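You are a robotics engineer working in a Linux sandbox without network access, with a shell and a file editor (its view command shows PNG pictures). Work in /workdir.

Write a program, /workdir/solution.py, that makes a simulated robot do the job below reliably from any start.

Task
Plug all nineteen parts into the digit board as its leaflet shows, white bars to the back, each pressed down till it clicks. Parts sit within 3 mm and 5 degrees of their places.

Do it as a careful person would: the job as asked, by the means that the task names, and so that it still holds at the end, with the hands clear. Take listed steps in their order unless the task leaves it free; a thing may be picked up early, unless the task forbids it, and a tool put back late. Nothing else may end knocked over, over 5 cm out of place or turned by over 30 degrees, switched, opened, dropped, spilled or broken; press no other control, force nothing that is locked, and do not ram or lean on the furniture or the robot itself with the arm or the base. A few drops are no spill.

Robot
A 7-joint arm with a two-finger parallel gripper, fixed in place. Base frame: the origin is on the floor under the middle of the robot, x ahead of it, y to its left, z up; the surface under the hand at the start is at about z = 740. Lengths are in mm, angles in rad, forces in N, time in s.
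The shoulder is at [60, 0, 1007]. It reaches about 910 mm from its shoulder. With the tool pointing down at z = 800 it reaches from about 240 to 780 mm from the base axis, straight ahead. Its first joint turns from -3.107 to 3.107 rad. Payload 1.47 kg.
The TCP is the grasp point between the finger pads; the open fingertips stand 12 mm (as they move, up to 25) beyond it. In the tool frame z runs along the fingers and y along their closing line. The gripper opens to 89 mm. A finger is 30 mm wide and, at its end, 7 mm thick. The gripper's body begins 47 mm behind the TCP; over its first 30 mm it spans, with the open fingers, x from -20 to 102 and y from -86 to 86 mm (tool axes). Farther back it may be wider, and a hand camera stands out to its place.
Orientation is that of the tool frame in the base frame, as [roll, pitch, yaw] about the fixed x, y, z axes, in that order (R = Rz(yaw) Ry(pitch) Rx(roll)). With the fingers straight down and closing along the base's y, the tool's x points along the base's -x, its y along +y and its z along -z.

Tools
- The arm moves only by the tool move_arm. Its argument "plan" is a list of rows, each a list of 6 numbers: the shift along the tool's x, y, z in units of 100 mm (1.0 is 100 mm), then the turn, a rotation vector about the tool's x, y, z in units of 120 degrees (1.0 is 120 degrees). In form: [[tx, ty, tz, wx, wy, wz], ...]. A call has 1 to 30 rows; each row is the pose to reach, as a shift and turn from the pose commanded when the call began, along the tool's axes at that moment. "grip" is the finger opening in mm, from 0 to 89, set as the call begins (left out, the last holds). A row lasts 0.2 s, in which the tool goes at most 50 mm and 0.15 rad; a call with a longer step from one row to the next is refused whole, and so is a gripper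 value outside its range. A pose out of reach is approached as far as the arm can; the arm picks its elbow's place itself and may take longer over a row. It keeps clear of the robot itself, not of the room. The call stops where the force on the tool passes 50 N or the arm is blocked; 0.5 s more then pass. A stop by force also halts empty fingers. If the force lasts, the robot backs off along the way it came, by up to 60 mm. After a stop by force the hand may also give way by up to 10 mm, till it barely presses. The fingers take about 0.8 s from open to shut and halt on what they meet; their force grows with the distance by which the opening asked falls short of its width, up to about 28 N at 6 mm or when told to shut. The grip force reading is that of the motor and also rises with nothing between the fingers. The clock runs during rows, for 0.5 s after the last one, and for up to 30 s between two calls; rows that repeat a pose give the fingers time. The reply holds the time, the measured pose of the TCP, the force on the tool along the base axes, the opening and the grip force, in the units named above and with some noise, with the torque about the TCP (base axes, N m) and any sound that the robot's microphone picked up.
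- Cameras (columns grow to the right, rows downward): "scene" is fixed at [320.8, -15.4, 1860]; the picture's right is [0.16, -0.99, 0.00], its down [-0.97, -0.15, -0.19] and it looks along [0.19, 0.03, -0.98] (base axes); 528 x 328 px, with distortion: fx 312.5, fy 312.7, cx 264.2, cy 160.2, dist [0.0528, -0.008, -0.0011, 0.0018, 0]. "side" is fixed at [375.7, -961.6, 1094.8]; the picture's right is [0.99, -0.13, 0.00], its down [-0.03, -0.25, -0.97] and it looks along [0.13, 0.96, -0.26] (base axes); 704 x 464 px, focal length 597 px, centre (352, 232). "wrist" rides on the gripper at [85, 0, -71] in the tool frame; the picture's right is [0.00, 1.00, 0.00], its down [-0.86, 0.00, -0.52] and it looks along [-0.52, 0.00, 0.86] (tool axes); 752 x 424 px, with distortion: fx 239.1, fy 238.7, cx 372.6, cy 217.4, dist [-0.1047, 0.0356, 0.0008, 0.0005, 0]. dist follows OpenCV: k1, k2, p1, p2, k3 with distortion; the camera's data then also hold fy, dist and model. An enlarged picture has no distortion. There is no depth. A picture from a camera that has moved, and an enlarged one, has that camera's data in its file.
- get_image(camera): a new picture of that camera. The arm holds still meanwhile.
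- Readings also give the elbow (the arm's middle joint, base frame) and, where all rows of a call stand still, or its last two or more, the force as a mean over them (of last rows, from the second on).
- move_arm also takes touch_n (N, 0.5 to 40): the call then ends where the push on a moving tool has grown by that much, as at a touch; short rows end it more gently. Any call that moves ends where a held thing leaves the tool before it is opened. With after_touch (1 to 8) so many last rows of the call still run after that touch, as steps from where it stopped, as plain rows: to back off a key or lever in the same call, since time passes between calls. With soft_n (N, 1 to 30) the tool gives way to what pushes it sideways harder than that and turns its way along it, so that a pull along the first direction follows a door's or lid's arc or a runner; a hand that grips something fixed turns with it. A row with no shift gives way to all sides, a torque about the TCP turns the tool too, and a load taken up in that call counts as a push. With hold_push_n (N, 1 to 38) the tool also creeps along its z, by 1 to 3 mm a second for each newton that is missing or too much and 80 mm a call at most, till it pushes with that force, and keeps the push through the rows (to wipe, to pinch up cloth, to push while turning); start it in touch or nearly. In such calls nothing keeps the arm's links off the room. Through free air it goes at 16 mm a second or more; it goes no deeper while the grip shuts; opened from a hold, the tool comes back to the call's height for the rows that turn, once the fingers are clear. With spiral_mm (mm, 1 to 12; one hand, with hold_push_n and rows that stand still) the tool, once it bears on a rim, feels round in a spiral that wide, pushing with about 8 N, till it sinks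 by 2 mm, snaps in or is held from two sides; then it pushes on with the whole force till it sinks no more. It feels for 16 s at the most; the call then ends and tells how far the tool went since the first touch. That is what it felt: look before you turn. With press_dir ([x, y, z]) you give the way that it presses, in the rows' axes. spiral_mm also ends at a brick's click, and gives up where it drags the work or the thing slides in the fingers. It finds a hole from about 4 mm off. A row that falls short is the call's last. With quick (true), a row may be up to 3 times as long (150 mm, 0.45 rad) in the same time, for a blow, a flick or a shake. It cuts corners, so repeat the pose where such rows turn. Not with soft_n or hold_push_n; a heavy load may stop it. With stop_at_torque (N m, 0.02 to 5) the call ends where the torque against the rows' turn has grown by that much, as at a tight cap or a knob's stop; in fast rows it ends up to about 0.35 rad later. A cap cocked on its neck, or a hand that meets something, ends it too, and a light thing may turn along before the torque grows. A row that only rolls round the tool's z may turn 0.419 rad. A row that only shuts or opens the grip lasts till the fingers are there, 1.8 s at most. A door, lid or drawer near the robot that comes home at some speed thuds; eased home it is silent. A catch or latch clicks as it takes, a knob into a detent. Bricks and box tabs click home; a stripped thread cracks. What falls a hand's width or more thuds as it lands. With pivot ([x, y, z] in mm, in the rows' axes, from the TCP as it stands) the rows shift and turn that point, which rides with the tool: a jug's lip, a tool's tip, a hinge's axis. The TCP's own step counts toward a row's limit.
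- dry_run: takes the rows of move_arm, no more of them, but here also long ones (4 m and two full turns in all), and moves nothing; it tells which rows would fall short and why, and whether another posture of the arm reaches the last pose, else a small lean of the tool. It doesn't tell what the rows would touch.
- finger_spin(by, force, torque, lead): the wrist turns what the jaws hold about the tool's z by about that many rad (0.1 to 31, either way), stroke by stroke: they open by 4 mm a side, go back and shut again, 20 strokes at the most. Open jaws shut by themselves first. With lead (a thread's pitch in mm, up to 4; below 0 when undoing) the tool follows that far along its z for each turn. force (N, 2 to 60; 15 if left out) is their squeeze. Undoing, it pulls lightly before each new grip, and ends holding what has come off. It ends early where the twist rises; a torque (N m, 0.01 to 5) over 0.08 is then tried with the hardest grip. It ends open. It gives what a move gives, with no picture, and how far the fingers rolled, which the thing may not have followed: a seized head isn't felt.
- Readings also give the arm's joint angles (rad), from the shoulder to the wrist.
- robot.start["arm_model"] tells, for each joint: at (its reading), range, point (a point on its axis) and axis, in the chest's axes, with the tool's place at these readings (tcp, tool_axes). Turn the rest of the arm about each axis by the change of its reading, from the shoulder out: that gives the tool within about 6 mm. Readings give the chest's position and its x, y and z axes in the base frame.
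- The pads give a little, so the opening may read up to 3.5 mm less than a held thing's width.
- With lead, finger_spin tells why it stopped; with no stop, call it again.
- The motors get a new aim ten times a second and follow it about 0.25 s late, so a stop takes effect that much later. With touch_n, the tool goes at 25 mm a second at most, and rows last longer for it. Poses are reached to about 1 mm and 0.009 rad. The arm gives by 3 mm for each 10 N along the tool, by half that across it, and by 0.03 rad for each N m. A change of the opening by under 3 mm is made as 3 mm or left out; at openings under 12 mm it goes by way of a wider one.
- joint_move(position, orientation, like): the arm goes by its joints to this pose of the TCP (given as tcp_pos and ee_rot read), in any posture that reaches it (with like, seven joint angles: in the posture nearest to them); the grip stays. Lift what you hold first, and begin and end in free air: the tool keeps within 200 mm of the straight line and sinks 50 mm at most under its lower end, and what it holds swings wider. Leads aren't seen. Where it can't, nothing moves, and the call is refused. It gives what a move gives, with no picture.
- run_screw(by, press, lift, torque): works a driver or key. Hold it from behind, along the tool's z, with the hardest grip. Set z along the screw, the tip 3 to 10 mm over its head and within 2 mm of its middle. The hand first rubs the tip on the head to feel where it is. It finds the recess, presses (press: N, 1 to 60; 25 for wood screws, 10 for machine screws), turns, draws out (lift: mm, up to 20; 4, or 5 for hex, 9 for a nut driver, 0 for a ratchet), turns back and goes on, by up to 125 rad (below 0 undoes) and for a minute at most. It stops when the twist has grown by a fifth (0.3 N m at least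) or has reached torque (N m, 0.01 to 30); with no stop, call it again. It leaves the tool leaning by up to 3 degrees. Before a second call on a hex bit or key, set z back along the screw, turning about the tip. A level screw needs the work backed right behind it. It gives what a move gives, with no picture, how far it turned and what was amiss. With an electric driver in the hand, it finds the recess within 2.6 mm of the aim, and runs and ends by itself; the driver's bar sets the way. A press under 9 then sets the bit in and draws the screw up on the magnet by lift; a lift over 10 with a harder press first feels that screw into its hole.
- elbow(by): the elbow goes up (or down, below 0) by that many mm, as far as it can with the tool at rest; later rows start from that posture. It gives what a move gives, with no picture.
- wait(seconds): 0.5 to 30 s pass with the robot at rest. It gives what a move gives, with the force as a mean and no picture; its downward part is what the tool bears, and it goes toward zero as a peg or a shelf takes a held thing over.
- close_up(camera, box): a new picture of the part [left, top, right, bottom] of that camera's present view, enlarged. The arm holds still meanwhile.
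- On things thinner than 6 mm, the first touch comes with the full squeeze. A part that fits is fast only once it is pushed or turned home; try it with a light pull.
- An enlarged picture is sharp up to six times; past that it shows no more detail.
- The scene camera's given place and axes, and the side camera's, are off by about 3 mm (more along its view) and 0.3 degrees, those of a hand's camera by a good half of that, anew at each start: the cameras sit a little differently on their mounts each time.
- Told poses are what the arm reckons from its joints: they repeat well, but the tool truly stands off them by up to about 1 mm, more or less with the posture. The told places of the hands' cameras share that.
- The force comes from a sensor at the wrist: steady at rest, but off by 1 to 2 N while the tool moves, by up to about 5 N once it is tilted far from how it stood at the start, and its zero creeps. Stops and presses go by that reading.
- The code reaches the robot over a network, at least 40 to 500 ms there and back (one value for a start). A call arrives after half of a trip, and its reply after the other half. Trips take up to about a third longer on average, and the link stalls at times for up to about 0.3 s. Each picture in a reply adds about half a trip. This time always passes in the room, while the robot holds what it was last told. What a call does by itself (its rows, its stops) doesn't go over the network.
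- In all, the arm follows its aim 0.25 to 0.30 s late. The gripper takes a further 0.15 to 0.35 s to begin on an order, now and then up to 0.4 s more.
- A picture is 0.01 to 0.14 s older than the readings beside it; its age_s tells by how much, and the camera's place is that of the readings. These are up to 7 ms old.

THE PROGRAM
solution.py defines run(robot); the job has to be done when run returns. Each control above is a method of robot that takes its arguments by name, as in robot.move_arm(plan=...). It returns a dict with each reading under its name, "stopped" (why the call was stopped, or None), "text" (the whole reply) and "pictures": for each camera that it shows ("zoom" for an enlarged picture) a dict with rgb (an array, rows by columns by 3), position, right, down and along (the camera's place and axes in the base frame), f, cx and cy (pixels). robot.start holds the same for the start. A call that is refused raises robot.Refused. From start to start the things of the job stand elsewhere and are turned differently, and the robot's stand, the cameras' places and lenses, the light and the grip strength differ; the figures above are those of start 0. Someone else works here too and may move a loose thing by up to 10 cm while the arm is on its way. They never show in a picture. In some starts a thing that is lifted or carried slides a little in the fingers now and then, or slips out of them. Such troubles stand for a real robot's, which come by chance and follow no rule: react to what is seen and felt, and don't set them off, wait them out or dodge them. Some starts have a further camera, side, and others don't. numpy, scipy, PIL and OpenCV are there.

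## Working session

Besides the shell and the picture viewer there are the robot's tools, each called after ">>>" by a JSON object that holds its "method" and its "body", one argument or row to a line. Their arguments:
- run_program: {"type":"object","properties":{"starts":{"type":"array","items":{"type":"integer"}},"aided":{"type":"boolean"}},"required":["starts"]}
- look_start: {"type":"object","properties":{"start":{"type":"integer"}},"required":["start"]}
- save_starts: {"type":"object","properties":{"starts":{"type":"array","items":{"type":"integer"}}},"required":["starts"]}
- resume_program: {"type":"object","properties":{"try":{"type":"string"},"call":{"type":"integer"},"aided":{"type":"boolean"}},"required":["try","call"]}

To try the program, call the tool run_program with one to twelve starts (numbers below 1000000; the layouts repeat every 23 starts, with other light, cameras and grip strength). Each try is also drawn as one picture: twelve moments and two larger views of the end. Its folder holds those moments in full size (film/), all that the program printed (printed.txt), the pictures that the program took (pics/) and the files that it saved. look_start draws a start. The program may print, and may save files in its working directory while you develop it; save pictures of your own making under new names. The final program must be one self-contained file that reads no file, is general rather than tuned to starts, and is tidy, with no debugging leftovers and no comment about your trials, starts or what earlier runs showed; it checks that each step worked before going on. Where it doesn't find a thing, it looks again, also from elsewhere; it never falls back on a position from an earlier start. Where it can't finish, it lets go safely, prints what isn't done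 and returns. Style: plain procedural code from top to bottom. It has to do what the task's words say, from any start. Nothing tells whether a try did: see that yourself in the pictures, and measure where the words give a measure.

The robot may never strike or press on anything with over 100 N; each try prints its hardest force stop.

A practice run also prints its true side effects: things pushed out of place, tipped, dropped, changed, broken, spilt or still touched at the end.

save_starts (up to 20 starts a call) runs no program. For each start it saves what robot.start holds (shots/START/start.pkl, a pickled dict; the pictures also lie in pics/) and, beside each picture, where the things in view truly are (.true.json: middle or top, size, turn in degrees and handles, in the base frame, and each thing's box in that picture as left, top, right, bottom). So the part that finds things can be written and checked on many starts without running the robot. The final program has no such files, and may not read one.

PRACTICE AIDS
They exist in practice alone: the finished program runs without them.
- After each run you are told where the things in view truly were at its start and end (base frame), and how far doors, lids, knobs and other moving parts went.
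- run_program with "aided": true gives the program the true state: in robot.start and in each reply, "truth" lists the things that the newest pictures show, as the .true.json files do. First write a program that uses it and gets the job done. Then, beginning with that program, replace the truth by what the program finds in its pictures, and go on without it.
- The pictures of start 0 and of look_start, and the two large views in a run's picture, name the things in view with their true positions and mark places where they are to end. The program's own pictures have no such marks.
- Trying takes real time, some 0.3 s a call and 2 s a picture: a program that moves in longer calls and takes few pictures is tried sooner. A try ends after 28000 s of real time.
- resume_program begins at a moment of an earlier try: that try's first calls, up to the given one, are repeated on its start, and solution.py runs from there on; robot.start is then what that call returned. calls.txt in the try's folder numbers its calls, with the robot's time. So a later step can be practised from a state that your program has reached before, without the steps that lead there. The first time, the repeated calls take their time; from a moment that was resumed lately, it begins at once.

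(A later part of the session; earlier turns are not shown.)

```bash
cd /workdir; ls; ls src dev; wc -l src/*; cat src/10_head.py src/20_pictures.py
```

```text
dev
pics
runs
shots
solution.py
src
start0
dev:
a1.py
a2.py
a3.py
a4.py
a5.py
a6.py
a7.py
a8.py
b1.py
b2.py
b3.py
base.py
build.sh
c1.py
c2.py
c3.py
c4.py
c5.py
data.py
debug.py
e1.py
e2.py
e3.py
e4.py
e5.py
ed.py
extra.py
g1.py
g2.py
h1.py
h2.py
h3.py
h4.py
h5.py
h6.py
h7.py
h8.py
lib.py
log.py
mont.py
p1.py
p2.py
p3.py
r1.py
src_018
truth.py
x1.py
x2.py

src:
10_head.py
20_pictures.py
30_fit.py
40_arm.py
50_board.py
55_survey.py
60_plan.py
70_work.py
  244 src/10_head.py
  136 src/20_pictures.py
  273 src/30_fit.py
  264 src/40_arm.py
   93 src/50_board.py
  127 src/55_survey.py
  222 src/60_plan.py
  282 src/70_work.py
 1641 total
"""Plug the nineteen parts into the digit board in the leaflet's order.

Lengths are in mm. A pose is a 4 x 4 matrix, and a box is a pose with a low and a high corner.
A part's frame has its origin in the middle of the body's underside, z away from the pins and y along
the pair of pins; plugged in, it has the axes of the board, whose x points to the back and whose y
points to the left.
"""
from functools import lru_cache
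from itertools import product
from types import SimpleNamespace

import cv2
import numpy as np
from scipy import ndimage
from scipy.linalg import block_diag
from scipy.optimize import least_squares
from scipy.spatial import cKDTree
from scipy.spatial.transform import Rotation

# The kit: body size, pins, and the box of what sits on top (middle x, length, width, height).
PAIR = [(0, -9.5), (0, 9.5)]
KINDS = {
    "display": ((62, 44, 19), [(22, -14), (22, 14), (-22, 0)], (-4, 46, 32, 8)),
    "decoder": ((58, 42, 20), [(20, -12), (20, 12), (-8, -12), (-20, 12)], (-2, 22, 11, 7)),
    "beige": ((14, 32, 20), PAIR, (0, 5, 16, 4)),
    "green": ((18, 32, 20), PAIR, (0, 11, 11, 6)),
    "blue": ((14, 32, 20), PAIR, (0, 5, 16, 4)),
    "black": ((12, 30, 22), PAIR, (0, 2, 19, 0.3)),
    "red": ((12, 30, 22), PAIR, (0, 2, 19, 0.3)),
    "rack": ((262, 118, 20), [], (0, 0, 0, 0)),
}
PIN_LENGTH, PIN_RADIUS, BEVEL = 14.0, 2.0, 1.2

# The leaflet's steps: which part goes where on the board. Columns are filled from the back.
PLACES = (
    [("display", 0, -118), ("decoder", 0, 22)]
    + [("beige", x, -46) for x in range(84, -85, -28)]
    + [("green", x, 84) for x in range(63, -64, -42)]
    + [("blue", x, 138) for x in range(63, -64, -42)]
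    + [("red", 72, 22), ("black", -72, 22)]
)
SOCKETS = np.array([(x + a, y + b, 0) for kind, x, y in PLACES for a, b in KINDS[kind][1]], float)
BOARD_LENGTH, BOARD_WIDTH, BOARD_HEIGHT = 224.0, 330.0, 24.0
TABLE_GUESS = 740.0

# Heights over the table for the hand's lowest point: where swings begin and end, and on the way.
SWING_HEIGHT, PASSING_HEIGHT = 72.0, 58.0

# Grades of a part's fit to the pictures.
SURE, LIKELY, POSSIBLE = 2.05, 1.6, 1.0

UP, DOWN = np.array([0.0, 0.0, 1.0]), np.diag([1.0, -1.0, -1.0])

# What the program knows of the arm and the bench.
arm = SimpleNamespace()
bench = SimpleNamespace()
dice = np.random.default_rng(1)


class Setback(Exception):
    """A step didn't work; the caller makes the hand safe and tries again."""


class Refusal(Setback):
    """The robot wouldn't begin a move."""


# ---------------------------------------------------------------- geometry

def turn(axis, degrees):
    return Rotation.from_euler(axis, degrees, degrees=True).as_matrix()


def pose(rotation=np.eye(3), position=(0, 0, 0)):
    """One pose, or a stack of them where the arguments are stacks."""
    rotation, position = np.asarray(rotation, float), np.asarray(position, float)
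    result = np.zeros(np.broadcast_shapes(rotation.shape[:-2], position.shape[:-1]) + (4, 4))
    result[..., :3, :3], result[..., :3, 3], result[..., 3, 3] = rotation, position, 1
    return result


def squared_up(axes):
    """The rotation whose columns are closest to three axes given with rounding errors."""
    return Rotation.from_matrix(np.transpose(axes)).as_matrix()


def shifted(frame, by):
    return pose(position=by) @ frame


def carry(frame, points):
    """Points given in a frame, expressed in that frame's parent."""
    points = np.asarray(points, float)
    origin = frame[..., None, :3, 3] if frame.ndim > 2 and points.ndim > 1 else frame[..., :3, 3]
    return points @ np.swapaxes(frame[..., :3, :3], -1, -2) + origin


def nudged(frame, step, about=(0, 0, 0)):
    """The frame shifted by step[:3] and turned by step[3:] round a point, all in its own axes."""
    step = np.asarray(step, float)
    rotation = Rotation.from_rotvec(step[..., 3:].reshape(-1, 3)).as_matrix().reshape(step.shape[:-1] + (3, 3))
    return frame @ pose(rotation, step[..., :3] + about - rotation @ np.asarray(about, float))


def angle_between(a, b):
    trace = np.einsum("...ij,...ij->...", a[..., :3, :3], b[..., :3, :3])
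    return np.degrees(np.arccos(np.clip((trace - 1) / 2, -1, 1)))


def length(vectors):
    return np.sqrt(np.einsum("...i,...i->...", vectors, vectors))


def unit(vectors):
    return vectors / (length(vectors)[..., None] + 1e-9)


def box(frame, low, high):
    return frame, np.minimum(low, high).astype(float), np.maximum(low, high).astype(float)


def box_faces(low, high, spacing, inset=False):
    """Points on the six faces of a box, with their normals and the area that each stands for."""
    low, high = np.array(low, float), np.array(high, float)
    counts = np.maximum(np.ceil((high - low) / spacing), 1).astype(int)
    cells = (high - low) / counts
    ticks = [a + (np.arange(n) + 0.5) * c if inset else np.linspace(a, b, n + 1)
             for a, b, n, c in zip(low, high, counts, cells)]
    rows = []
    for axis, side in product(range(3), (-1, 1)):
        lines = [[high[k] if side > 0 else low[k]] if k == axis else ticks[k] for k in range(3)]
        rows += [(*point, *(side * np.eye(3)[axis]), cells.prod() / cells[axis]) for point in product(*lines)]
    rows = np.array(rows)
    return rows[:, :3], rows[:, 3:6], rows[:, 6]


def skin(boxes, spacing):
    """Points all over some boxes."""
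    return np.unique(np.vstack([carry(frame, box_faces(low, high, spacing)[0]) for frame, low, high in boxes]), axis=0)


def distance_to(points, boxes, limit=30.0):
    """How far each point is from the nearest box, negative inside one, and no more than limit."""
    flat = points.reshape(-1, 3)
    result, (x, y, z) = np.full(len(flat), float(limit)), np.ascontiguousarray(flat.T)
    for frame, low, high in boxes:
        middle, half = carry(frame, (low + high) / 2), (high - low) / 2
        span = abs(frame[:3, :3]) @ half + limit
        near = np.flatnonzero((z < middle[2] + span[2]) & (abs(x - middle[0]) < span[0]) & (abs(y - middle[1]) < span[1]))
        if len(near):
            beyond = abs((flat[near] - middle) @ frame[:3, :3]) - half
            inside = np.minimum(np.maximum(np.maximum(beyond[:, 0], beyond[:, 1]), beyond[:, 2]), 0)
            result[near] = np.minimum(result[near], length(np.maximum(beyond, 0)) + inside)
    return result.reshape(points.shape[:-1])


def boxes_near(points, boxes, reach):
    return [solid for solid in boxes if distance_to(points, [solid], reach).min() < reach]


def first_hit(eye, rays, boxes):
    """After how many times its own length each ray from the eye meets a box."""
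    result = np.full(rays.shape[:-1], 1e4).ravel()
    for frame, low, high in boxes:
        start = frame[:3, :3].T @ (eye - frame[:3, 3])
        rate = 1 / (frame[:3, :3].T @ rays.reshape(-1, 3).T + 1e-9)
        a, b = (low - start)[:, None] * rate, (high - start)[:, None] * rate
        enter, leave = np.minimum(a, b).max(0), np.maximum(a, b).min(0)
        result = np.where((enter < leave) & (leave > 0), np.minimum(result, enter), result)
    return result.reshape(rays.shape[:-1])


def hidden(points, eye, boxes):
    return first_hit(eye, points - eye, boxes) < 1


# ---------------------------------------------------------------- the shapes of things

def is_large(kind):
    return len(KINDS[kind][1]) > 2


def body_middle(kind):
    return np.array([0, 0, KINDS[kind][0][2] / 2])


def part_boxes(kind, frame=np.eye(4)):
    """The body, what sits on top, and the pins."""
    (x, y, z), pins, (middle, top_x, top_y, top_z) = KINDS[kind]
    return [box(frame, (-x / 2, -y / 2, 0), (x / 2, y / 2, z)),
            box(frame, (middle - top_x / 2, -top_y / 2, z), (middle + top_x / 2, top_y / 2, z + top_z))] + [
        box(frame, (a - PIN_RADIUS, b - PIN_RADIUS, -PIN_LENGTH), (a + PIN_RADIUS, b + PIN_RADIUS, 0)) for a, b in pins]


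@lru_cache(None)
def part_skin(kind):
    return skin(part_boxes(kind), 7.0)


def finger_tip(width):
    """How far the fingertips stand beyond the TCP; they move on an arc."""
    return np.sqrt(55 ** 2 - (width / 2 - 9) ** 2) - 30


def finger_boxes(width, frame=np.eye(4)):
    half, tip = width / 2, finger_tip(width)
    return [box(frame, (-across, side * (half + inner), tip - back), (across, side * (half + outer), tip - front))
            for side in (-1, 1) for across, inner, outer, front, back in ((15, 0, 7, 0, 42), (9, 7, 13.5, 10.5, 42))]


def hand_boxes(width):
    """The hand behind the fingers: the linkage, the body, the plug box, the camera and its stalk."""
    half, tip, same = width / 2, finger_tip(width), np.eye(4)
    return [box(same, (-16, -half - 24, tip - 60), (16, half + 24, tip - 40)),
            box(same, (-16, -half - 44, -82), (16, half + 44, tip - 58)),
            box(same, (-27, -50, -100), (27, 50, -44)),
            box(same, (-40, -44, -280), (40, 44, -100)),
            box(same, (-56, -17, -120), (-30, 17, -81)),
            box(pose(turn("y", -31), (92, 0, -83)), (-15, -16, -14), (15, 16, 14)),
            box(pose(turn("y", 45), (65, 0, -122)), (-9, -9, -42), (9, 9, 42))]


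def over_board(point, margin):
    return bool((abs(carry(np.linalg.inv(bench.board), point)[:2]) - margin < (BOARD_LENGTH / 2, BOARD_WIDTH / 2)).all())


def new_part(kind, frame, quality, failures=()):
    """A loose part; its failures are the tool's poses with which it has been tried."""
    return SimpleNamespace(kind=kind, frame=frame, middle=carry(frame, body_middle(kind)), quality=quality, failures=list(failures))


def fixed_boxes():
    """The table, the board with its feet, the racks, the leaflets and the parts that are plugged in."""
    x, y, board = BOARD_LENGTH / 2, BOARD_WIDTH / 2, bench.board
    return ([box(board, (-900, -900, -200), (900, 900, -BOARD_HEIGHT)), box(board, (-x, -y, -200), (x, y, 0))]
            + [box(board, (a * x, b * 125, -40), (a * (x + 20), b * 149, 4 - BOARD_HEIGHT)) for a, b in product((-1, 1), repeat=2)]
            + [part_boxes("rack", rack)[0] for rack in bench.racks] + bench.leaflets
            + [solid for kind, frame in bench.plugged for solid in part_boxes(kind, frame)[:2]])


def loose_boxes(but=None):
    """The clutter and the loose parts, except for shadows that might be the black link."""
    parts = [part for part in bench.parts if part is not but and (part.kind != "black" or part.quality > LIKELY)]
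    return bench.clutter + [solid for part in parts for solid in part_boxes(part.kind, part.frame)]


# ---------------------------------------------------------------- pictures

def make_view(picture, hand=()):
    """A picture with the places of its camera and the tool, and the fingers that stand in it."""
    told = pose(squared_up([picture[key] for key in ("right", "down", "along")]), picture["position"])
    return SimpleNamespace(rgb=np.asarray(picture["rgb"], np.float32), told=told, frame=corrected(told), tool=arm.pose,
                           focal=picture["f"], centre=np.array([picture["cx"], picture["cy"]]),
                           maps={}, hand=list(hand), screens=[], grazing=0.0, rim=0.0)


def corrected(told):
    """A told pose of the hand's camera, put right by the calibration."""
    return shifted(told, -arm.camera_offset) @ arm.camera_error


def project(view, points):
    local = (points - view.frame[:3, 3]) @ view.frame[:3, :3]
    return local[..., :2] * (view.focal / np.maximum(local[..., 2:], 1)) + view.centre


def rays_through(view, pixels):
    flat = (np.asarray(pixels, float) - view.centre) / view.focal
    return np.concatenate([flat, np.ones_like(flat[..., :1])], -1) @ view.frame[:3, :3].T


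def on_level(view, pixels, height):
    """Where the rays through these pixels meet a level plane."""
    rays = rays_through(view, pixels)
    return view.frame[:3, 3] + rays * ((height - view.frame[2, 3]) / rays[..., 2:])


def pixel_grid(view, stride):
    return np.stack(np.meshgrid(*(np.arange(0, size, stride) for size in view.rgb.shape[1::-1])), -1)


def in_picture(view, pixels, margin=1):
    (rows, columns), u, v = view.rgb.shape[:2], pixels[..., 0], pixels[..., 1]
    return (u >= margin) & (v >= margin) & (u < columns - margin) & (v < rows - margin)


def sample(image, pixels):
    """The image's values at any array of places, interpolated."""
    count = pixels.size // 2
    grid = np.zeros((count // 256 + 1, 256, 2), np.float32)
    grid.reshape(-1, 2)[:count] = np.clip(pixels.reshape(-1, 2), -9, 9999)
    values = cv2.remap(image, grid, None, cv2.INTER_LINEAR, borderMode=cv2.BORDER_REPLICATE)
    return values.reshape((-1,) + image.shape[2:])[:count].reshape(pixels.shape[:-1] + image.shape[2:])


def showing(views, point, margin=14.0):
    """The views that have a point and so many mm round it in the picture, the nearest first."""
    ranges = [length(view.frame[:3, 3] - point) for view in views]
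    return [views[k] for k in np.argsort(ranges) if in_picture(views[k], project(views[k], point), margin * views[k].focal / ranges[k])]


def facing(views, point, solids, claimed=(), size=55.0, most=4, margin=14.0):
    """The nearest views that show a point, each with the solids that may hide its surroundings and their depth.

    What the claimed boxes explain in a picture counts as hidden too.
    """
    chosen = showing(views, point, margin)[:most]
    for view in chosen:
        eye, grid = view.frame[:3, 3], pixel_grid(view, 2)
        line = np.linspace(point, eye, 16)[:-2]
        view.screens = boxes_near(line, [*solids, *claimed, *view.hand], size)
        near = length(grid - project(view, point)) < size * view.focal / length(eye - point)
        view.depth = np.full(near.shape, 1e4, np.float32)
        rays = rays_through(view, grid[near])
        free = first_hit(eye, rays, boxes_near(point, claimed, 2 * size)) == 1e4
        view.depth[near] = first_hit(eye, rays, view.screens) * free
    return chosen


def log_colour(view):
    """The logarithm of each channel, relative to the board's white."""
    if "log" not in view.maps:
        view.maps["log"] = np.log(cv2.GaussianBlur(view.rgb, (0, 0), 0.9) / bench.white + 0.03).astype(np.float32)
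    return view.maps["log"]


def table_light(view):
    """How bright the table is in this picture, or would be; paper is about twice as bright."""
    grid = pixel_grid(view, 12)
    paper = first_hit(view.frame[:3, 3], rays_through(view, grid), fixed_boxes()[1:2] + bench.leaflets) < 1e4
    return np.percentile(sample(log_colour(view), grid)[..., 1] - 0.55 * paper, 60)


def darkness(view, light):
    """How much darker each pixel is than its surroundings, beyond the shade at the foot of the board and the racks."""
    eye, rays = view.frame[:3, 3], rays_through(view, pixel_grid(view, 2))
    walls = fixed_boxes()[1:2] + [part_boxes("rack", rack)[0] for rack in bench.racks]
    met = eye + rays * first_hit(eye, rays, fixed_boxes()[:1] + walls)[..., None]
    shade = sum(0.7 * np.exp(-np.maximum(distance_to(met, [wall], 40), 0) / 10) for wall in walls) * (met[..., 2] < bench.table + 19)
    lit = np.minimum(light + cv2.resize(shade.astype(np.float32), light.shape[::-1]), 0.1)
    span = int(55 * view.focal / max(eye[2] - bench.table, 150))
    return np.maximum(ndimage.grey_closing(cv2.blur(lit, (5, 5)), span), -0.45) - lit


def colour_map(view, name):
    """From 0 to 1, how much each pixel looks like the named material."""
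    if name not in view.maps:
        r, g, b = cv2.split(log_colour(view))
        red, warm, light = r - g, g - b, np.maximum(np.maximum(r, g), b) - table_light(view)
        rust, tint = red - warm / 2, np.hypot(red, warm)
        margins = {
            "display": lambda: [(rust - 0.27) / 0.1, (warm - 0.25 * red) / 0.1],
            "decoder": lambda: [(warm - 0.55) / 0.15, (-0.1 - rust) / 0.06],
            "beige": lambda: [(warm - 0.15) / 0.06, (0.028 - rust) / 0.04, (rust + 0.12) / 0.06, (light + 1.3) / 0.3],
            "green": lambda: [(-0.22 - red) / 0.15, (warm - 0.08) / 0.1],
            "blue": lambda: [(-0.22 - warm) / 0.12, (0.6 * red - warm) / 0.1],
            "red": lambda: [(red - 0.45) / 0.2, (0.25 * red - warm) / 0.1],
            "black": lambda: [(darkness(view, light) - 0.36) / 0.25, (0.3 - tint) / 0.1],
            "rack": lambda: [(warm - 0.2) / 0.06, (rust - 0.025) / 0.04, (0.27 - rust) / 0.1],
            "bar": lambda: [(0.25 - tint) / 0.1, (light + 0.7) / 0.2],
            "paper": lambda: [(light - 0.2) / 0.2, (0.2 - tint) / 0.1],
            "thing": lambda: [np.maximum(tint - 0.25, np.minimum(light - 0.25, g - ndimage.grey_opening(g, 55) - 0.3)) / 0.1],
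        }[name]()
        view.maps[name] = np.clip(0.5 + np.min(margins, 0), 0, 1).astype(np.float32)
    return view.maps[name]


def vote(views, points, names, solids, claimed=()):
    """For each material, the mean over the views in which a point is in sight, and how many those are."""
    sums, counts = np.zeros((len(names),) + points.shape[:-1]), np.zeros(points.shape[:-1])
    for view in views:
        eye, pixels, rays = view.frame[:3, 3], project(view, points), rays_through(view, pixel_grid(view, 3))
        depth = first_hit(eye, rays, solids + view.hand) * (first_hit(eye, rays, claimed) == 1e4)
        seen = in_picture(view, pixels, 2)
        columns, rows = np.round(pixels[seen] / 3).astype(int).T
        seen[seen] = (points[seen] - eye) @ view.frame[:3, 2] < depth[rows, columns]
        counts += seen
        for total, name in zip(sums, names):
            total[seen] += sample(colour_map(view, name), pixels[seen])
    return sums / np.maximum(counts, 1), counts
```

```bash
cd /workdir; cat src/30_fit.py src/40_arm.py
```

```text
# ---------------------------------------------------------------- the pose of a part

@lru_cache(None)
def face_samples(kind):
    """Points on the body where it shows its own colour, with normals and shares of a typical view's area."""
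    (_, low, high), (_, top_low, top_high) = part_boxes(kind)[:2]
    points, normals, areas = box_faces(low, high, max(4.0, (high - low).max() / 12), inset=True)
    bare = ~((points >= top_low - 0.5) & (points <= top_high + 0.5)).all(1)
    if is_large(kind):
        bare &= (normals[:, 2] < 1) | (points[:, 0] < high[0] - 8)
    return points[bare], normals[bare], 4 * areas[bare] / areas.sum()


@lru_cache(None)
def edge_samples(kind):
    """Points along the body's rounded edges, with the normals of the two faces that meet there."""
    _, low, high = part_boxes(kind)[0]
    rows = []
    for along, first, second in product(range(3), (-1, 1), (-1, 1)):
        one, two = first * np.eye(3)[(along + 1) % 3], second * np.eye(3)[(along + 2) % 3]
        corner = np.where(one + two > 0, high - BEVEL, low + BEVEL)
        for corner[along] in np.arange(low[along] + 2, high[along] - 1.9, max(1.5, (high - low).max() / 40)):
            rows.append((*corner, *one, *two))
    return np.hsplit(np.array(rows), 3)


def coverage(kind, poses, views):
    """For each pose, how much of the body is seen in its own colour, and how much in another."""
    points, normals, areas = face_samples(kind)
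    points, facets = np.vstack([points.T, np.ones(len(points))]).astype(np.float32), (normals.T * areas).astype(np.float32)
    right, wrong = np.zeros((2, len(poses)))
    for view in views:
        local = (np.linalg.inv(view.frame) @ poses)[:, :3]
        sight = np.einsum("nij,ni->nj", local[:, :, :3], -unit(local @ np.append(body_middle(kind), 1)))
        weights = np.maximum(sight.astype(np.float32) @ facets, 0)
        lens = np.array([[view.focal, 0, view.centre[0]], [0, view.focal, view.centre[1]], [0, 0, 1]])
        u, v, depth = (np.swapaxes(lens @ local, 0, 1).astype(np.float32).reshape(-1, 4) @ points).reshape(3, len(poses), -1)
        u, v = u / depth, v / depth
        seen = depth < cv2.remap(view.depth, u / 2, v / 2, cv2.INTER_NEAREST)
        colour = cv2.remap(colour_map(view, kind), u, v, cv2.INTER_LINEAR) * seen
        right += (weights * colour).sum(1)
        wrong += (weights * (np.float32(0.9) * seen + np.float32(0.1) - colour)).sum(1)
    return right / len(views), wrong / len(views)


def best_covers(kind, poses, views, spread, keep=20, rounds=8):
    """Improves the most promising poses by ever smaller random steps; the best come first."""
    poses = poses[np.argsort(np.subtract(*coverage(kind, poses, views)))[-keep:]]
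    for scale in np.geomspace(1, 0.25, rounds):
        steps = dice.normal(size=(len(poses), 12, 6)) * spread * scale
        steps[:, 0] = 0
        tries = nudged(poses[:, None], steps, body_middle(kind))
        scores = np.subtract(*coverage(kind, tries.reshape(-1, 4, 4), views)).reshape(len(poses), -1)
        poses = tries[np.arange(len(poses)), scores.argmax(1)]
    return poses[np.argsort(-scores.max(1))]


def outline(kind, frame, view):
    """Points on the body's visible edges: place, direction across the edge, and whether on the silhouette."""
    corners, one, two = edge_samples(kind)
    eye = view.frame[:3, 3]
    sight = unit(carry(np.linalg.inv(frame), eye) - corners)
    a, b = (one * sight).sum(1, keepdims=True), (two * sight).sum(1, keepdims=True)
    outer, inner = a * b <= 0, np.minimum(a, b) > 0.06
    across = unit(np.where(outer, abs(b) * one + abs(a) * two, b * one - a * two))
    points = corners + np.where(outer, (BEVEL - view.rim) * across, BEVEL * unit(one + two))
    grazed = ((a > 0) & (a < view.grazing)) | ((b > 0) & (b < view.grazing))
    placed, (_, low, high) = carry(frame, points), part_boxes(kind)[1]
    seen = ((outer | inner) & ~grazed)[:, 0] & in_picture(view, project(view, placed), 4)
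    seen &= ~hidden(placed, eye, view.screens + [box(frame, low + (-1, -1, 0.5), high + (1, 1, 0.5))])
    return points[seen], across[seen], outer[seen, 0]


def profiles(kind, frame, view, reach):
    """Across each outline point, at offsets up to reach mm: the picture's slope, and how well the colours suit an edge."""
    points, across, outer = outline(kind, frame, view)
    pixels = project(view, carry(frame, points))
    per_mm = (project(view, carry(frame, points + 0.1 * across)) - pixels) * 10
    scale = view.focal / length(frame[:3, 3] - view.frame[:3, 3])
    step = max(0.1, 0.5 / scale)
    wide = int(round(max(0.7, 2 / scale) / step))
    offsets = np.arange(-int(reach / step) - wide - 1, int(reach / step) + wide + 2) * step
    lines = pixels[:, None] + per_mm[:, None] * offsets[:, None]
    colours, inside = np.exp(sample(log_colour(view), lines) / 2), sample(colour_map(view, kind), lines)
    slope = length(colours[:, wide + 1:1 - wide] - colours[:, wide - 1:-1 - wide]) / (step * scale)
    before, after = inside[:, :-2 * wide], inside[:, 2 * wide:]
    suits = np.where(outer[:, None], (before + 0.1) * (1.2 - after), np.minimum(before, after) + 0.1)
    return points, across, outer, offsets[wide:-wide], slope, np.minimum(suits, 1)


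def refine(kind, frame, views, slack=(5, 5, 5, 0.3, 0.3, 0.3), reaches=(2.5, 2.0, 1.5, 1.0, 0.8)):
    """Moves the pose till the outline lies on the pictures' edges.

    slack tells how far it may be off: along and about each of its axes, or as a covariance matrix.
    """
    middle, moved = body_middle(kind), np.zeros(6)
    stiffness = np.linalg.inv(slack if np.ndim(slack) == 2 else np.diag(np.square(slack)))
    for reach in reaches:
        normal, pull = stiffness.copy(), -stiffness @ moved
        for view in views:
            points, across, outer, offsets, slope, suits = profiles(kind, frame, view, reach)
            index = np.arange(len(points))
            best = np.argmax((slope * suits * np.exp(-(offsets / reach) ** 2))[:, 1:-1], 1) + 1
            a, b, c = slope[index, best - 1], slope[index, best], slope[index, best + 1]
            found = offsets[best] + (offsets[1] - offsets[0]) * np.clip((a - c) / np.minimum(2 * (a - 2 * b + c), -1e-9), -1, 1)
            weights = np.clip(b * suits[index, best] / 0.03, 0, 1) ** 2 * np.where(outer, 1, 0.5)
            weights = weights / (1 + (found / (0.4 * reach)) ** 2) ** 2 / 0.4 ** 2
            jacobian = np.hstack([across, np.cross(points - middle, across)])
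            normal += jacobian.T * weights @ jacobian
            pull += jacobian.T @ (weights * found)
        step = np.linalg.solve(normal, pull)
        frame, moved = nudged(frame, step, middle), moved + step
    return frame


def edge_support(kind, frame, views):
    """What share of the outline lies on crisp edges, as opposed to plain surfaces and soft shadows."""
    hits, count = 0.0, 10.0
    for view in views:
        pixel = length(frame[:3, 3] - view.frame[:3, 3]) / view.focal
        tolerance = max(0.4, pixel)
        _, _, outer, offsets, slope, suits = profiles(kind, frame, view, tolerance + 3 * pixel)
        peak = ((slope - 1.5 * np.minimum(slope[:, :1], slope[:, -1:])) * np.sqrt(suits))[:, abs(offsets) <= tolerance].max(1)
        crisp = np.clip(peak / 0.008, 0, 1) * (abs(offsets[(slope * suits).argmax(1)]) < tolerance + pixel)
        weights = np.where(outer, 1, 0.5)
        hits, count = hits + weights @ crisp, count + weights.sum()
    return hits / count


def marks_seen(kind, frame, views):
    """From -1 to 1, how well the pins, and the white bar, resistor or button, show where this pose has them."""
    (size_x, _, size_z), pins, top = KINDS[kind]
    shafts = carry(frame, [(x, y, -z) for x, y in pins for z in (3, 5, 7, 9, 11)])
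    if is_large(kind):
        crown = carry(frame, [(size_x / 2 - 5, y, size_z + 0.1) for y in range(-14, 15, 2)])
    else:
        crown = carry(frame, [(0, y, size_z + top[3] + 0.1) for y in range(-4, 5, 2)])
    total, count = 0.0, 2.0
    for view in views:
        eye, screens = view.frame[:3, 3], view.screens + part_boxes(kind, frame)[:1 + is_large(kind)]
        across = np.cross(unit(shafts - eye), frame[:3, 2])
        lines = project(view, shafts[:, None] + unit(across)[:, None] * np.array([-3.6, -1.4, -0.7, 0, 0.7, 1.4, 3.6])[:, None])
        light = sample(log_colour(view), lines).mean(-1)
        left, right = light[:, 1:-1] - light[:, :1], light[:, 1:-1] - light[:, -1:]
        ridge = np.maximum(np.minimum(left, right), 0.6 * np.minimum(-left, -right)).max(1)
        weights = length(across) * (in_picture(view, lines[:, 3]) & ~hidden(shafts, eye, screens))
        total, count = total + weights @ (np.clip(ridge / 0.1, 0, 2) - 1), count + weights.sum()
        pixels = project(view, crown)
        shown = sample(colour_map(view, "bar"), pixels) if is_large(kind) else 1 - sample(colour_map(view, kind), pixels)
        weights = (top[3] > 1) * (in_picture(view, pixels) & ~hidden(crown, eye, screens)) * max(unit(eye - crown[0]) @ frame[:3, 2], 0)
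        total, count = total + weights @ (2 * shown - 1), count + weights.sum()
    return total / count


def agreement(kind, frame, views):
    """What share of a part's visible body has its colour at this pose, and how much of it is visible."""
    right, wrong = np.ravel(coverage(kind, frame[None], views))
    return right / (right + wrong + 0.02), right + wrong


def graded(kind, frame, views, others):
    """A part at this pose, with a grade for how well it suits the pictures and rests on what is there."""
    ground = boxes_near(frame[:3, 3], fixed_boxes(), 70)
    surface = carry(frame, part_skin(kind))
    solid = surface[part_skin(kind)[:, 2] >= 0] if frame[2, 2] > 0.85 else surface
    sunk, afloat = -distance_to(solid, ground).min(), distance_to(surface, ground + others).min()
    fill, support, marks = agreement(kind, frame, views)[0], edge_support(kind, frame, views), marks_seen(kind, frame, views)
    quality = fill + support + 0.4 * marks - 0.08 * max(sunk - 2, afloat - 2, 0)
    return new_part(kind, frame, quality)


def laid_flat(kind, frame, views):
    """The nearest pose with a face level, resting on the table or the board if it is about to."""
    axis = np.sign(frame[2, :3]) * (abs(frame[2, :3]) == abs(frame[2, :3]).max())
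    frame = nudged(frame, np.r_[0, 0, 0, np.cross(axis, frame[2, :3])], body_middle(kind))
    gap = min(bench.table + np.array([0, BOARD_HEIGHT]) - carry(frame, part_skin(kind))[:, 2].min(), key=abs)
    rests = abs(gap) < 2.5
    slack = np.r_[np.where(rests * axis, 0.01, 2), np.where(axis, 0.05, 1e-4)]
    return refine(kind, shifted(frame, rests * gap * UP), views, slack, (1.0, 0.8))


def judged(kind, frame, views, others):
    """The part that a rough pose leads to, once refined and turned the way that its marks show."""
    for _ in range(3):
        frame, before = refine(kind, frame, views, reaches=(2.5, 2.5, 2.0, 1.5)), frame
        if length(frame[:3, 3] - before[:3, 3]) + 0.3 * angle_between(frame, before) < 2:
            break
    twists = np.pi * (np.eye(4, 3, -1) if is_large(kind) else np.outer(np.arange(0, 4, 1 if kind == "green" else 2) / 2, (0, 1, 0)))
    flips = [refine(kind, flip, views, (2, 2, 2, 0.04, 0.04, 0.04), (1.5, 1.0, 0.8))
             for flip in nudged(frame, np.hstack([0 * twists, twists]), body_middle(kind))]
    part = max((graded(kind, flip, views, others) for flip in flips), key=lambda part: part.quality)
    if abs(part.frame[2, :3]).max() > np.cos(np.radians(5)):
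        flat = graded(kind, laid_flat(kind, part.frame, views), views, others)
        if flat.quality > part.quality - 0.06:
            return flat
    return part


def rough_poses(kind, seed, views):
    """Poses at which a part near a point covers its colour in the views: a flat one, then any others."""
    sight = unit(sum(unit(view.frame[:3, 3] - seed) for view in views))
    spread = np.repeat([4.0 if is_large(kind) else 2.0, 0.12], 3)

    def scattered(rotations):
        heights = dice.uniform(bench.table + 5, max(seed[2], bench.table + 22) + 8, len(rotations))
        middles = seed + np.outer((heights - seed[2]) / sight[2], sight) + dice.normal(size=(len(heights), 3)) * spread[:3]
        return pose(rotations, middles - rotations @ body_middle(kind))

    resting = np.eye(3) if is_large(kind) else turn("y", 90)
    flat = scattered(turn("z", np.arange(0.0, 360, 1)) @ resting)
    yield best_covers(kind, flat, views, spread * (1, 1, 1, *abs(resting[2])), keep=6)[0]
    anyhow = best_covers(kind, scattered(Rotation.random(1000, random_state=dice).as_matrix()), views, spread, keep=36)
    distinct = []
    for frame in best_covers(kind, anyhow, views, spread / 2, keep=20):
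        if all(abs(frame[:3, :3].T @ other[:3, :3]).trace() < 2.93 for other in distinct):
            distinct.append(frame)
            yield frame


def fit_part(kind, seed, views, others, guess=None):
    """The likeliest part near a point; the search ends early where the answer is clear either way."""
    options = [] if guess is None else [judged(kind, guess, views, others)]
    poses = rough_poses(kind, seed, views)
    for hopeless in (-9, -9, 0.6, 0.9, 1.0, 1.1, 1.1):
        best = max((part.quality for part in options), default=0)
        frame = next(poses, None) if hopeless < best < SURE else None
        if frame is None:
            break
        options.append(judged(kind, frame, views, others))
    return max(options, key=lambda part: part.quality)


def seeds_of(kind, points, share):
    """The middles of the lumps of a part's size in a grid of votes, the clearest first."""
    size = 13 if is_large(kind) else 4
    level = ndimage.uniform_filter(share, (size, size, 1))
    level -= 0.5 * ndimage.uniform_filter(share, (size + 16, size + 16, 1)) + 0.01 * np.arange(share.shape[2])
    peaks = (level == ndimage.maximum_filter(level, (size + 1, size + 1, 11))) & (level > (0.12 if is_large(kind) else 0.25))
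    return points[peaks][np.argsort(-level[peaks])][:8 + 2 * sum(kind == place[0] for place in PLACES)]


def find_parts(views, low, high, kinds, guesses, others):
    """The parts of these kinds that the views show between two corners, trying the guesses first.

    The others are known parts, which are not looked for.
    """
    parts, doubtful = [], []

    def claimed():
        known = bench.plugged + [(part.kind, part.frame) for part in others + parts]
        return [solid for kind, frame in known for solid in part_boxes(kind, frame)[:2]]

    def consider(kind, seed, guess=None):
        near = facing(views, seed, fixed_boxes(), claimed()) if distance_to(seed, claimed()) > 3 else []
        if len(near) > 1:
            part = fit_part(kind, seed, near, claimed(), guess)
            if part.quality > POSSIBLE and distance_to(part.middle, claimed()) > 3:
                (parts if part.quality > LIKELY else doubtful).append(part)

    for old in guesses:
        consider(old.kind, old.middle, old.frame)
    axes = np.arange(low[0], high[0], 4.0), np.arange(low[1], high[1], 4.0), bench.table + np.array([7, 14, 22, 31, 42, 54])
    points = np.stack(np.meshgrid(*axes, indexing="ij"), -1)
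    shares, counts = vote(views, points, kinds, fixed_boxes()[1:], claimed())
    for kind, share in zip(kinds, shares * (counts > 1)):
        for seed in seeds_of(kind, points, share):
            consider(kind, seed)
    for part in sorted(doubtful, key=lambda part: -part.quality):
        if distance_to(part.middle, claimed()) > 5:
            parts.append(part)
    return parts


# ---------------------------------------------------------------- the arm

def learn_arm(robot):
    start, model = robot.start, robot.start["arm_model"]
    chest = pose(squared_up(start["chest axes"]), start["chest position"])
    arm.robot, arm.at, arm.held, arm.asked = robot, np.array(model["at"]), None, start["width"]
    arm.low, arm.high = np.transpose(model["range"]) + [[0.15], [-0.15]]
    arm.points, arm.axes = carry(chest, model["point"]), unit(np.array(model["axis"]) @ chest[:3, :3].T)
    arm.tool = chest @ pose(squared_up(model["tool_axes"]), model["tcp"])
    note(start)
    arm.aim, arm.lens = arm.pose, start["pictures"]["wrist"]
    arm.camera_offset, arm.camera_error = np.zeros(3), np.eye(4)
    arm.camera = np.linalg.inv(arm.pose) @ make_view(arm.lens).told


def note(reply):
    arm.pose = pose(Rotation.from_euler("xyz", reply["ee_rot"]).as_matrix(), reply["tcp_pos"])
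    arm.angles, arm.width = np.array(reply["joint angles"]), reply["width"]


def command(control, target, **arguments):
    """Runs one move, keeps track of the commanded pose, and notices a part that has left the fingers."""
    try:
        reply = control(**arguments)
    except arm.robot.Refused as refusal:
        raise Refusal(f"a move was refused: {refusal}") from None
    note(reply)
    if not reply["stopped"] and "hold_push_n" not in arguments and length(arm.pose[:3, 3] - target[:3, 3]) > 1.5:
        note(arm.robot.wait(seconds=1))
    arm.aim = arm.pose if reply["stopped"] or length(arm.pose[:3, 3] - target[:3, 3]) > 1.5 else target
    if arm.held and arm.width < arm.held.width - 3:
        arm.held, bench.stale = None, bench.stale or over_board(arm.pose[:3, 3], 50)
        raise Setback("the part slipped")
    return reply


def chain(angles):
    """For a stack of postures: the tool's poses, and a point on each joint's axis with its direction."""
    frames, points, axes = pose(position=np.zeros((len(angles), 3))), [], []
    for point, axis, change in zip(arm.points, arm.axes, (angles - arm.at).T):
        points.append(carry(frames, point))
        axes.append(frames[:, :3, :3] @ axis)
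        frames = nudged(frames, np.outer(change, [0, 0, 0, *axis]), point)
    return frames @ arm.tool, np.stack(points, 1), np.stack(axes, 1)


def from_stand(points):
    return length(points[..., :2] - arm.points[0, :2])


def solve_angles(targets, angles):
    """Postures near the given ones that reach the targets with the elbow up, and their strain (infinite if none)."""
    angles, freedom = np.array(angles, float), np.array([1, 1, 0.03, 1, 1, 1, 1])
    reached, active = np.zeros(len(angles), bool), np.arange(len(angles))
    for _ in range(25):
        frames, points, axes = chain(angles[active])
        twist = Rotation.from_matrix(targets[active, :3, :3] @ np.swapaxes(frames[:, :3, :3], 1, 2)).as_rotvec()
        errors = np.hstack([(targets[active, :3, 3] - frames[:, :3, 3]) / 300, twist])
        rates = np.concatenate([np.cross(axes, frames[:, None, :3, 3] - points) / 300, axes], 2)
        weighted = rates * freedom[:, None]
        steps = weighted @ np.linalg.solve(np.swapaxes(rates, 1, 2) @ weighted + 2e-4 * np.eye(6), errors[..., None])
        steps = steps[..., 0] * 0.5 / np.maximum(abs(steps).max(1), 0.5)
        angles[active] = np.clip(angles[active] + steps, arm.low, arm.high)
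        reached[active] = abs(errors).max(1) < 1e-3
        active = active[~reached[active]]
        if not len(active):
            break
    frames, points, _ = chain(angles)
    stretch, room = length(points[:, 5] - arm.points[1]), np.minimum(angles - arm.low, arm.high - angles)
    leeway = np.minimum(from_stand(carry(frames, hand_skin(50, 300))).min(1), stretch - 60)
    strain = (0.2 * abs(angles[:, 4]) + 2 * abs(angles[:, 2]) + 3 * np.maximum(0.25 - room, 0).sum(1)
              + np.maximum(stretch - 600, 0) / 30 + np.maximum(215 - leeway, 0) / 25)
    possible = reached & (leeway > 160) & (stretch < 642) & (points[:, 5, 2] > bench.table + 95)
    return angles, np.where(possible, strain, np.inf)


def postures(targets):
    """The most comfortable posture for each target, and its strain."""
    seeds = np.array([[0, 0, 0, 1.2, roll, bend, 0] for roll, bend in ((0, 1.2), (0, -0.8), (1.5, 1.0), (-1.5, 1.0))])
    goals, angles = np.repeat(targets, len(seeds), 0), np.tile(seeds, (len(targets), 1))
    wrists = carry(goals, (0, 0, -250)) - arm.points[1]
    angles[:, 0] = np.arctan2(wrists[:, 1], wrists[:, 0])
    left = np.swapaxes(chain(angles)[0], 1, 2)[:, :3, :3] @ goals[:, :3, :3]
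    angles[:, 6] = np.arctan2(left[:, 1, 0] - left[:, 0, 1], left[:, 0, 0] + left[:, 1, 1])
    angles, strain = solve_angles(goals, np.clip(angles, arm.low, arm.high))
    best = np.arange(len(targets)) * len(seeds) + strain.reshape(len(targets), -1).argmin(1)
    return angles[best], strain[best]


@lru_cache(None)
def hand_skin(width, spacing):
    return skin(hand_boxes(width), spacing)


@lru_cache(None)
def finger_skin(width, spacing):
    return skin(finger_boxes(width), spacing)


def moving_points():
    """Points all over the hand and what it holds, in the tool's frame."""
    width = round(arm.width)
    held = [carry(arm.held.frame, part_skin(arm.held.kind))] if arm.held else []
    return np.vstack([hand_skin(width, 30), finger_skin(width, 30)] + held)


def raised(tools, points):
    """The poses straight above at which these points of the tool are high enough for a swing."""
    lift = np.maximum(bench.table + SWING_HEIGHT - carry(tools, points)[..., 2].min(-1), 0)
    return shifted(tools, lift[..., None] * UP)


def reaching(tools, points):
    """Postures above some poses from which the arm can glide down to them, and the strain of that."""
    angles, strain = postures(raised(tools, points))
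    below, strain_below = solve_angles(tools, angles)
    return angles, np.maximum(strain, strain_below) + 3 * np.maximum(abs(below - angles).max(1) - 0.5, 0)


def follow(path, **options):
    """Takes the tool through some poses, one to a row; tells whether a touch ended that."""
    ways = np.linalg.inv(arm.aim) @ path
    rows = np.hstack([ways[:, :3, 3] / 100, np.degrees(Rotation.from_matrix(ways[:, :3, :3]).as_rotvec()) / 120])
    stopped = command(arm.robot.move_arm, path[-1], plan=rows.tolist(), **options)["stopped"]
    if (stopped and "touch_n" not in options) or (not stopped and length(arm.pose[:3, 3] - path[-1, :3, 3]) > 8):
        raise Setback("the hand didn't get where it was sent")
    return bool(stopped)


def glide(target, pace=40.0, **options):
    """A straight move of the tool, pace mm to a row; tells whether a touch ended it."""
    way = np.linalg.inv(arm.aim) @ target
    step = np.r_[way[:3, 3], Rotation.from_matrix(way[:3, :3]).as_rotvec()]
    count = int(min(30, 1 + max(length(step[:3]) / pace, length(step[3:]) / 0.1)))
    return follow(nudged(arm.aim, np.outer(np.arange(1, count + 1) / count, step)), **options)


def set_grip(width):
    if abs(width - arm.asked) > 1:
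        arm.asked = float(np.clip(width, 0, 89))
        command(arm.robot.move_arm, arm.aim, plan=[[0.0] * 6], grip=arm.asked)


def rise(pace=40.0):
    target = raised(arm.aim, moving_points())
    if target[2, 3] > arm.aim[2, 3] + 1:
        glide(target, pace)


def route_to(goal):
    """The postures through which the joints reach a goal with the hand clear of everything."""
    count, points = 400, moving_points()
    spread = np.linspace(0, 1, count)[:, None] * (0.3, 0.5, 0, 0.7, 0.7, 0.7, 0.5)
    vias = np.clip((arm.angles + goal) / 2 + dice.normal(size=(count, 7)) * spread, arm.low, arm.high)
    shares = np.linspace(0, 1, 10)[:, None]
    paths = np.stack([arm.angles + shares * (vias - arm.angles)[:, None], vias[:, None] + shares * (goal - vias)[:, None]], 1)
    tools = chain(paths.reshape(-1, 7))[0].reshape(count, 2, -1, 4, 4)
    places = tools[..., :3, 3]

    def permitted(legs):
        straight = legs[..., :1, :] + np.linspace(0, 1, legs.shape[-2])[:, None] * (legs[..., -1:, :] - legs[..., :1, :])
        sag = np.minimum(legs[..., 0, 2], legs[..., -1, 2]) - legs[..., 2].min(-1)
        return (sag < 40) & (length(legs - straight).max(-1) < 170)

    costs = length(np.diff(places, axis=2)).sum((1, 2)) + 3 * places[..., 2].max((1, 2)) + 100 * length(vias - vias[0])
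    costs += 2000 * ~permitted(places).all(1) - 400 * (np.arange(count) == 0)
    for index in np.argsort(costs):
        swept = carry(tools[index].reshape(-1, 4, 4), points)
        room = np.min([swept[..., 2] - bench.table - PASSING_HEIGHT, distance_to(swept, bench.leaflets) - 20,
                       from_stand(swept) - 160], (0, 2))
        if room.min() > min(0, room[0] - 2, room[-1] - 2):
            return [goal] if index == 0 and permitted(places[0].reshape(-1, 3)) else [vias[index], goal]
    raise Setback("no clear way was found")


def trace(target, angles):
    """Follows the way of a joint move in rows, which may fold the arm further."""
    tools = chain(np.linspace(arm.angles, angles, 300))[0]
    steps = np.maximum(length(np.diff(tools[:, :3, 3], axis=0)) / 36, angle_between(tools[1:], tools[:-1]) / 6.5)
    path = np.concatenate([tools[1:][np.diff(np.floor(np.cumsum(steps)), prepend=0) > 0], target[None]])
    for first in range(0, len(path), 20):
        follow(path[first:first + 20])


def swing(target, angles):
    """Moves by the joints to a pose in free air."""
    for posture in route_to(angles):
        tool = target if posture is angles else chain(posture[None])[0][0]
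        place, orientation = tool[:3, 3].tolist(), Rotation.from_matrix(tool[:3, :3]).as_euler("xyz").tolist()
        try:
            if command(arm.robot.joint_move, tool, position=place, orientation=orientation, like=posture.tolist())["stopped"]:
                raise Setback("a swing was stopped")
        except Refusal:
            trace(tool, posture)


def travel(target, angles=None):
    """Goes up, swings over by the joints, and glides down to the target."""
    rise()
    if angles is None:
        angles, strain = (result[0] for result in reaching(target[None], moving_points()))
        if not np.isfinite(strain):
            raise Setback("a pose is out of reach")
    above = raised(target, moving_points())
    angles = solve_angles(above[None], angles[None])[0][0]
    if length(arm.aim[:3, 3] - above[:3, 3]) + angle_between(arm.aim, above) > 0.1:
        swing(above, angles)
    if above[2, 3] > target[2, 3] + 0.01:
        glide(target, 25)


# ---------------------------------------------------------------- looking

def photograph(point, half_width):
    """An enlarged picture from the hand's camera round a point; half_width is in pixels of the plain picture."""
    lens = arm.lens
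    local = carry(np.linalg.inv(arm.pose @ arm.camera), point)
    flat = np.clip(local[:2] / max(local[2], 1), -1.3, 1.3)
    bulge = 1 + lens["dist"][0] * (flat @ flat) + lens["dist"][1] * (flat @ flat) ** 2
    size = np.array(np.shape(lens["rgb"])[1::-1])
    half = half_width * size / size[0]
    middle = np.clip(flat * bulge * lens["f"] + (lens["cx"], lens["cy"]), half, size - half)
    corners = [int(value) for value in (*(middle - half), *(middle + half))]
    picture = arm.robot.close_up(camera="wrist", box=corners)["pictures"]["zoom"]
    return make_view(picture, finger_boxes(arm.width, arm.pose))


def viewpoints(point, distance, yaws=(0, -50, 50)):
    """Reachable tool poses with a point well inside the picture: poses, postures, ways to the camera, and strain."""
    bearing = np.degrees(np.arctan2(*(point - arm.points[0])[1::-1]))
    slants = [(0, 0)] + list(product((16, 34), range(0, 360, 45)))
    sights = np.array([turn("z", heading) @ turn("y", slant) @ UP for slant, heading in slants])
    rotations = np.array([turn("z", bearing + yaw) @ turn("y", -tilt) @ DOWN for yaw in yaws for tilt in range(-15, 56, 10)])
    sights, rotations = np.repeat(sights, len(rotations), 0), np.tile(rotations, (len(sights), 1, 1))
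    tools = pose(rotations, point + distance * sights - rotations @ arm.camera[:3, 3])
    local = carry(np.linalg.inv(tools @ arm.camera), point)
    off_centre = length((local[:, :2] / local[:, 2:] + (0, 0.38)) * (0.5, 1))
    placed = carry(tools, moving_points())
    usable = (off_centre < 0.2) & (placed[..., 2].min(1) > bench.table + SWING_HEIGHT)
    usable[usable] = distance_to(placed[usable], bench.leaflets).min(1) > 25
    if not usable.any():
        raise Setback("there is nowhere to look from")
    angles, strain = postures(tools[usable])
    return tools[usable], angles, sights[usable], strain + 2 * off_centre[usable]


def look(point, distance, half_width, costs, yaws=(0, -50, 50)):
    """A picture of a point from the viewpoint that a function of the way to the camera and the posture likes best."""
    tools, angles, sights, strain = viewpoints(point, distance, yaws)
    costs = costs(sights) + 0.3 * strain + 0.1 * length(angles - arm.angles)
    for index in np.argsort(costs)[:3]:
        if np.isfinite(costs[index]):
            try:
                travel(tools[index], angles[index])
                return [photograph(point, half_width)]
            except Setback as setback:
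                print(f"Trying another viewpoint: {setback}.")
    return []


def from_above(sights):
    return 3 * length(sights - UP)
```

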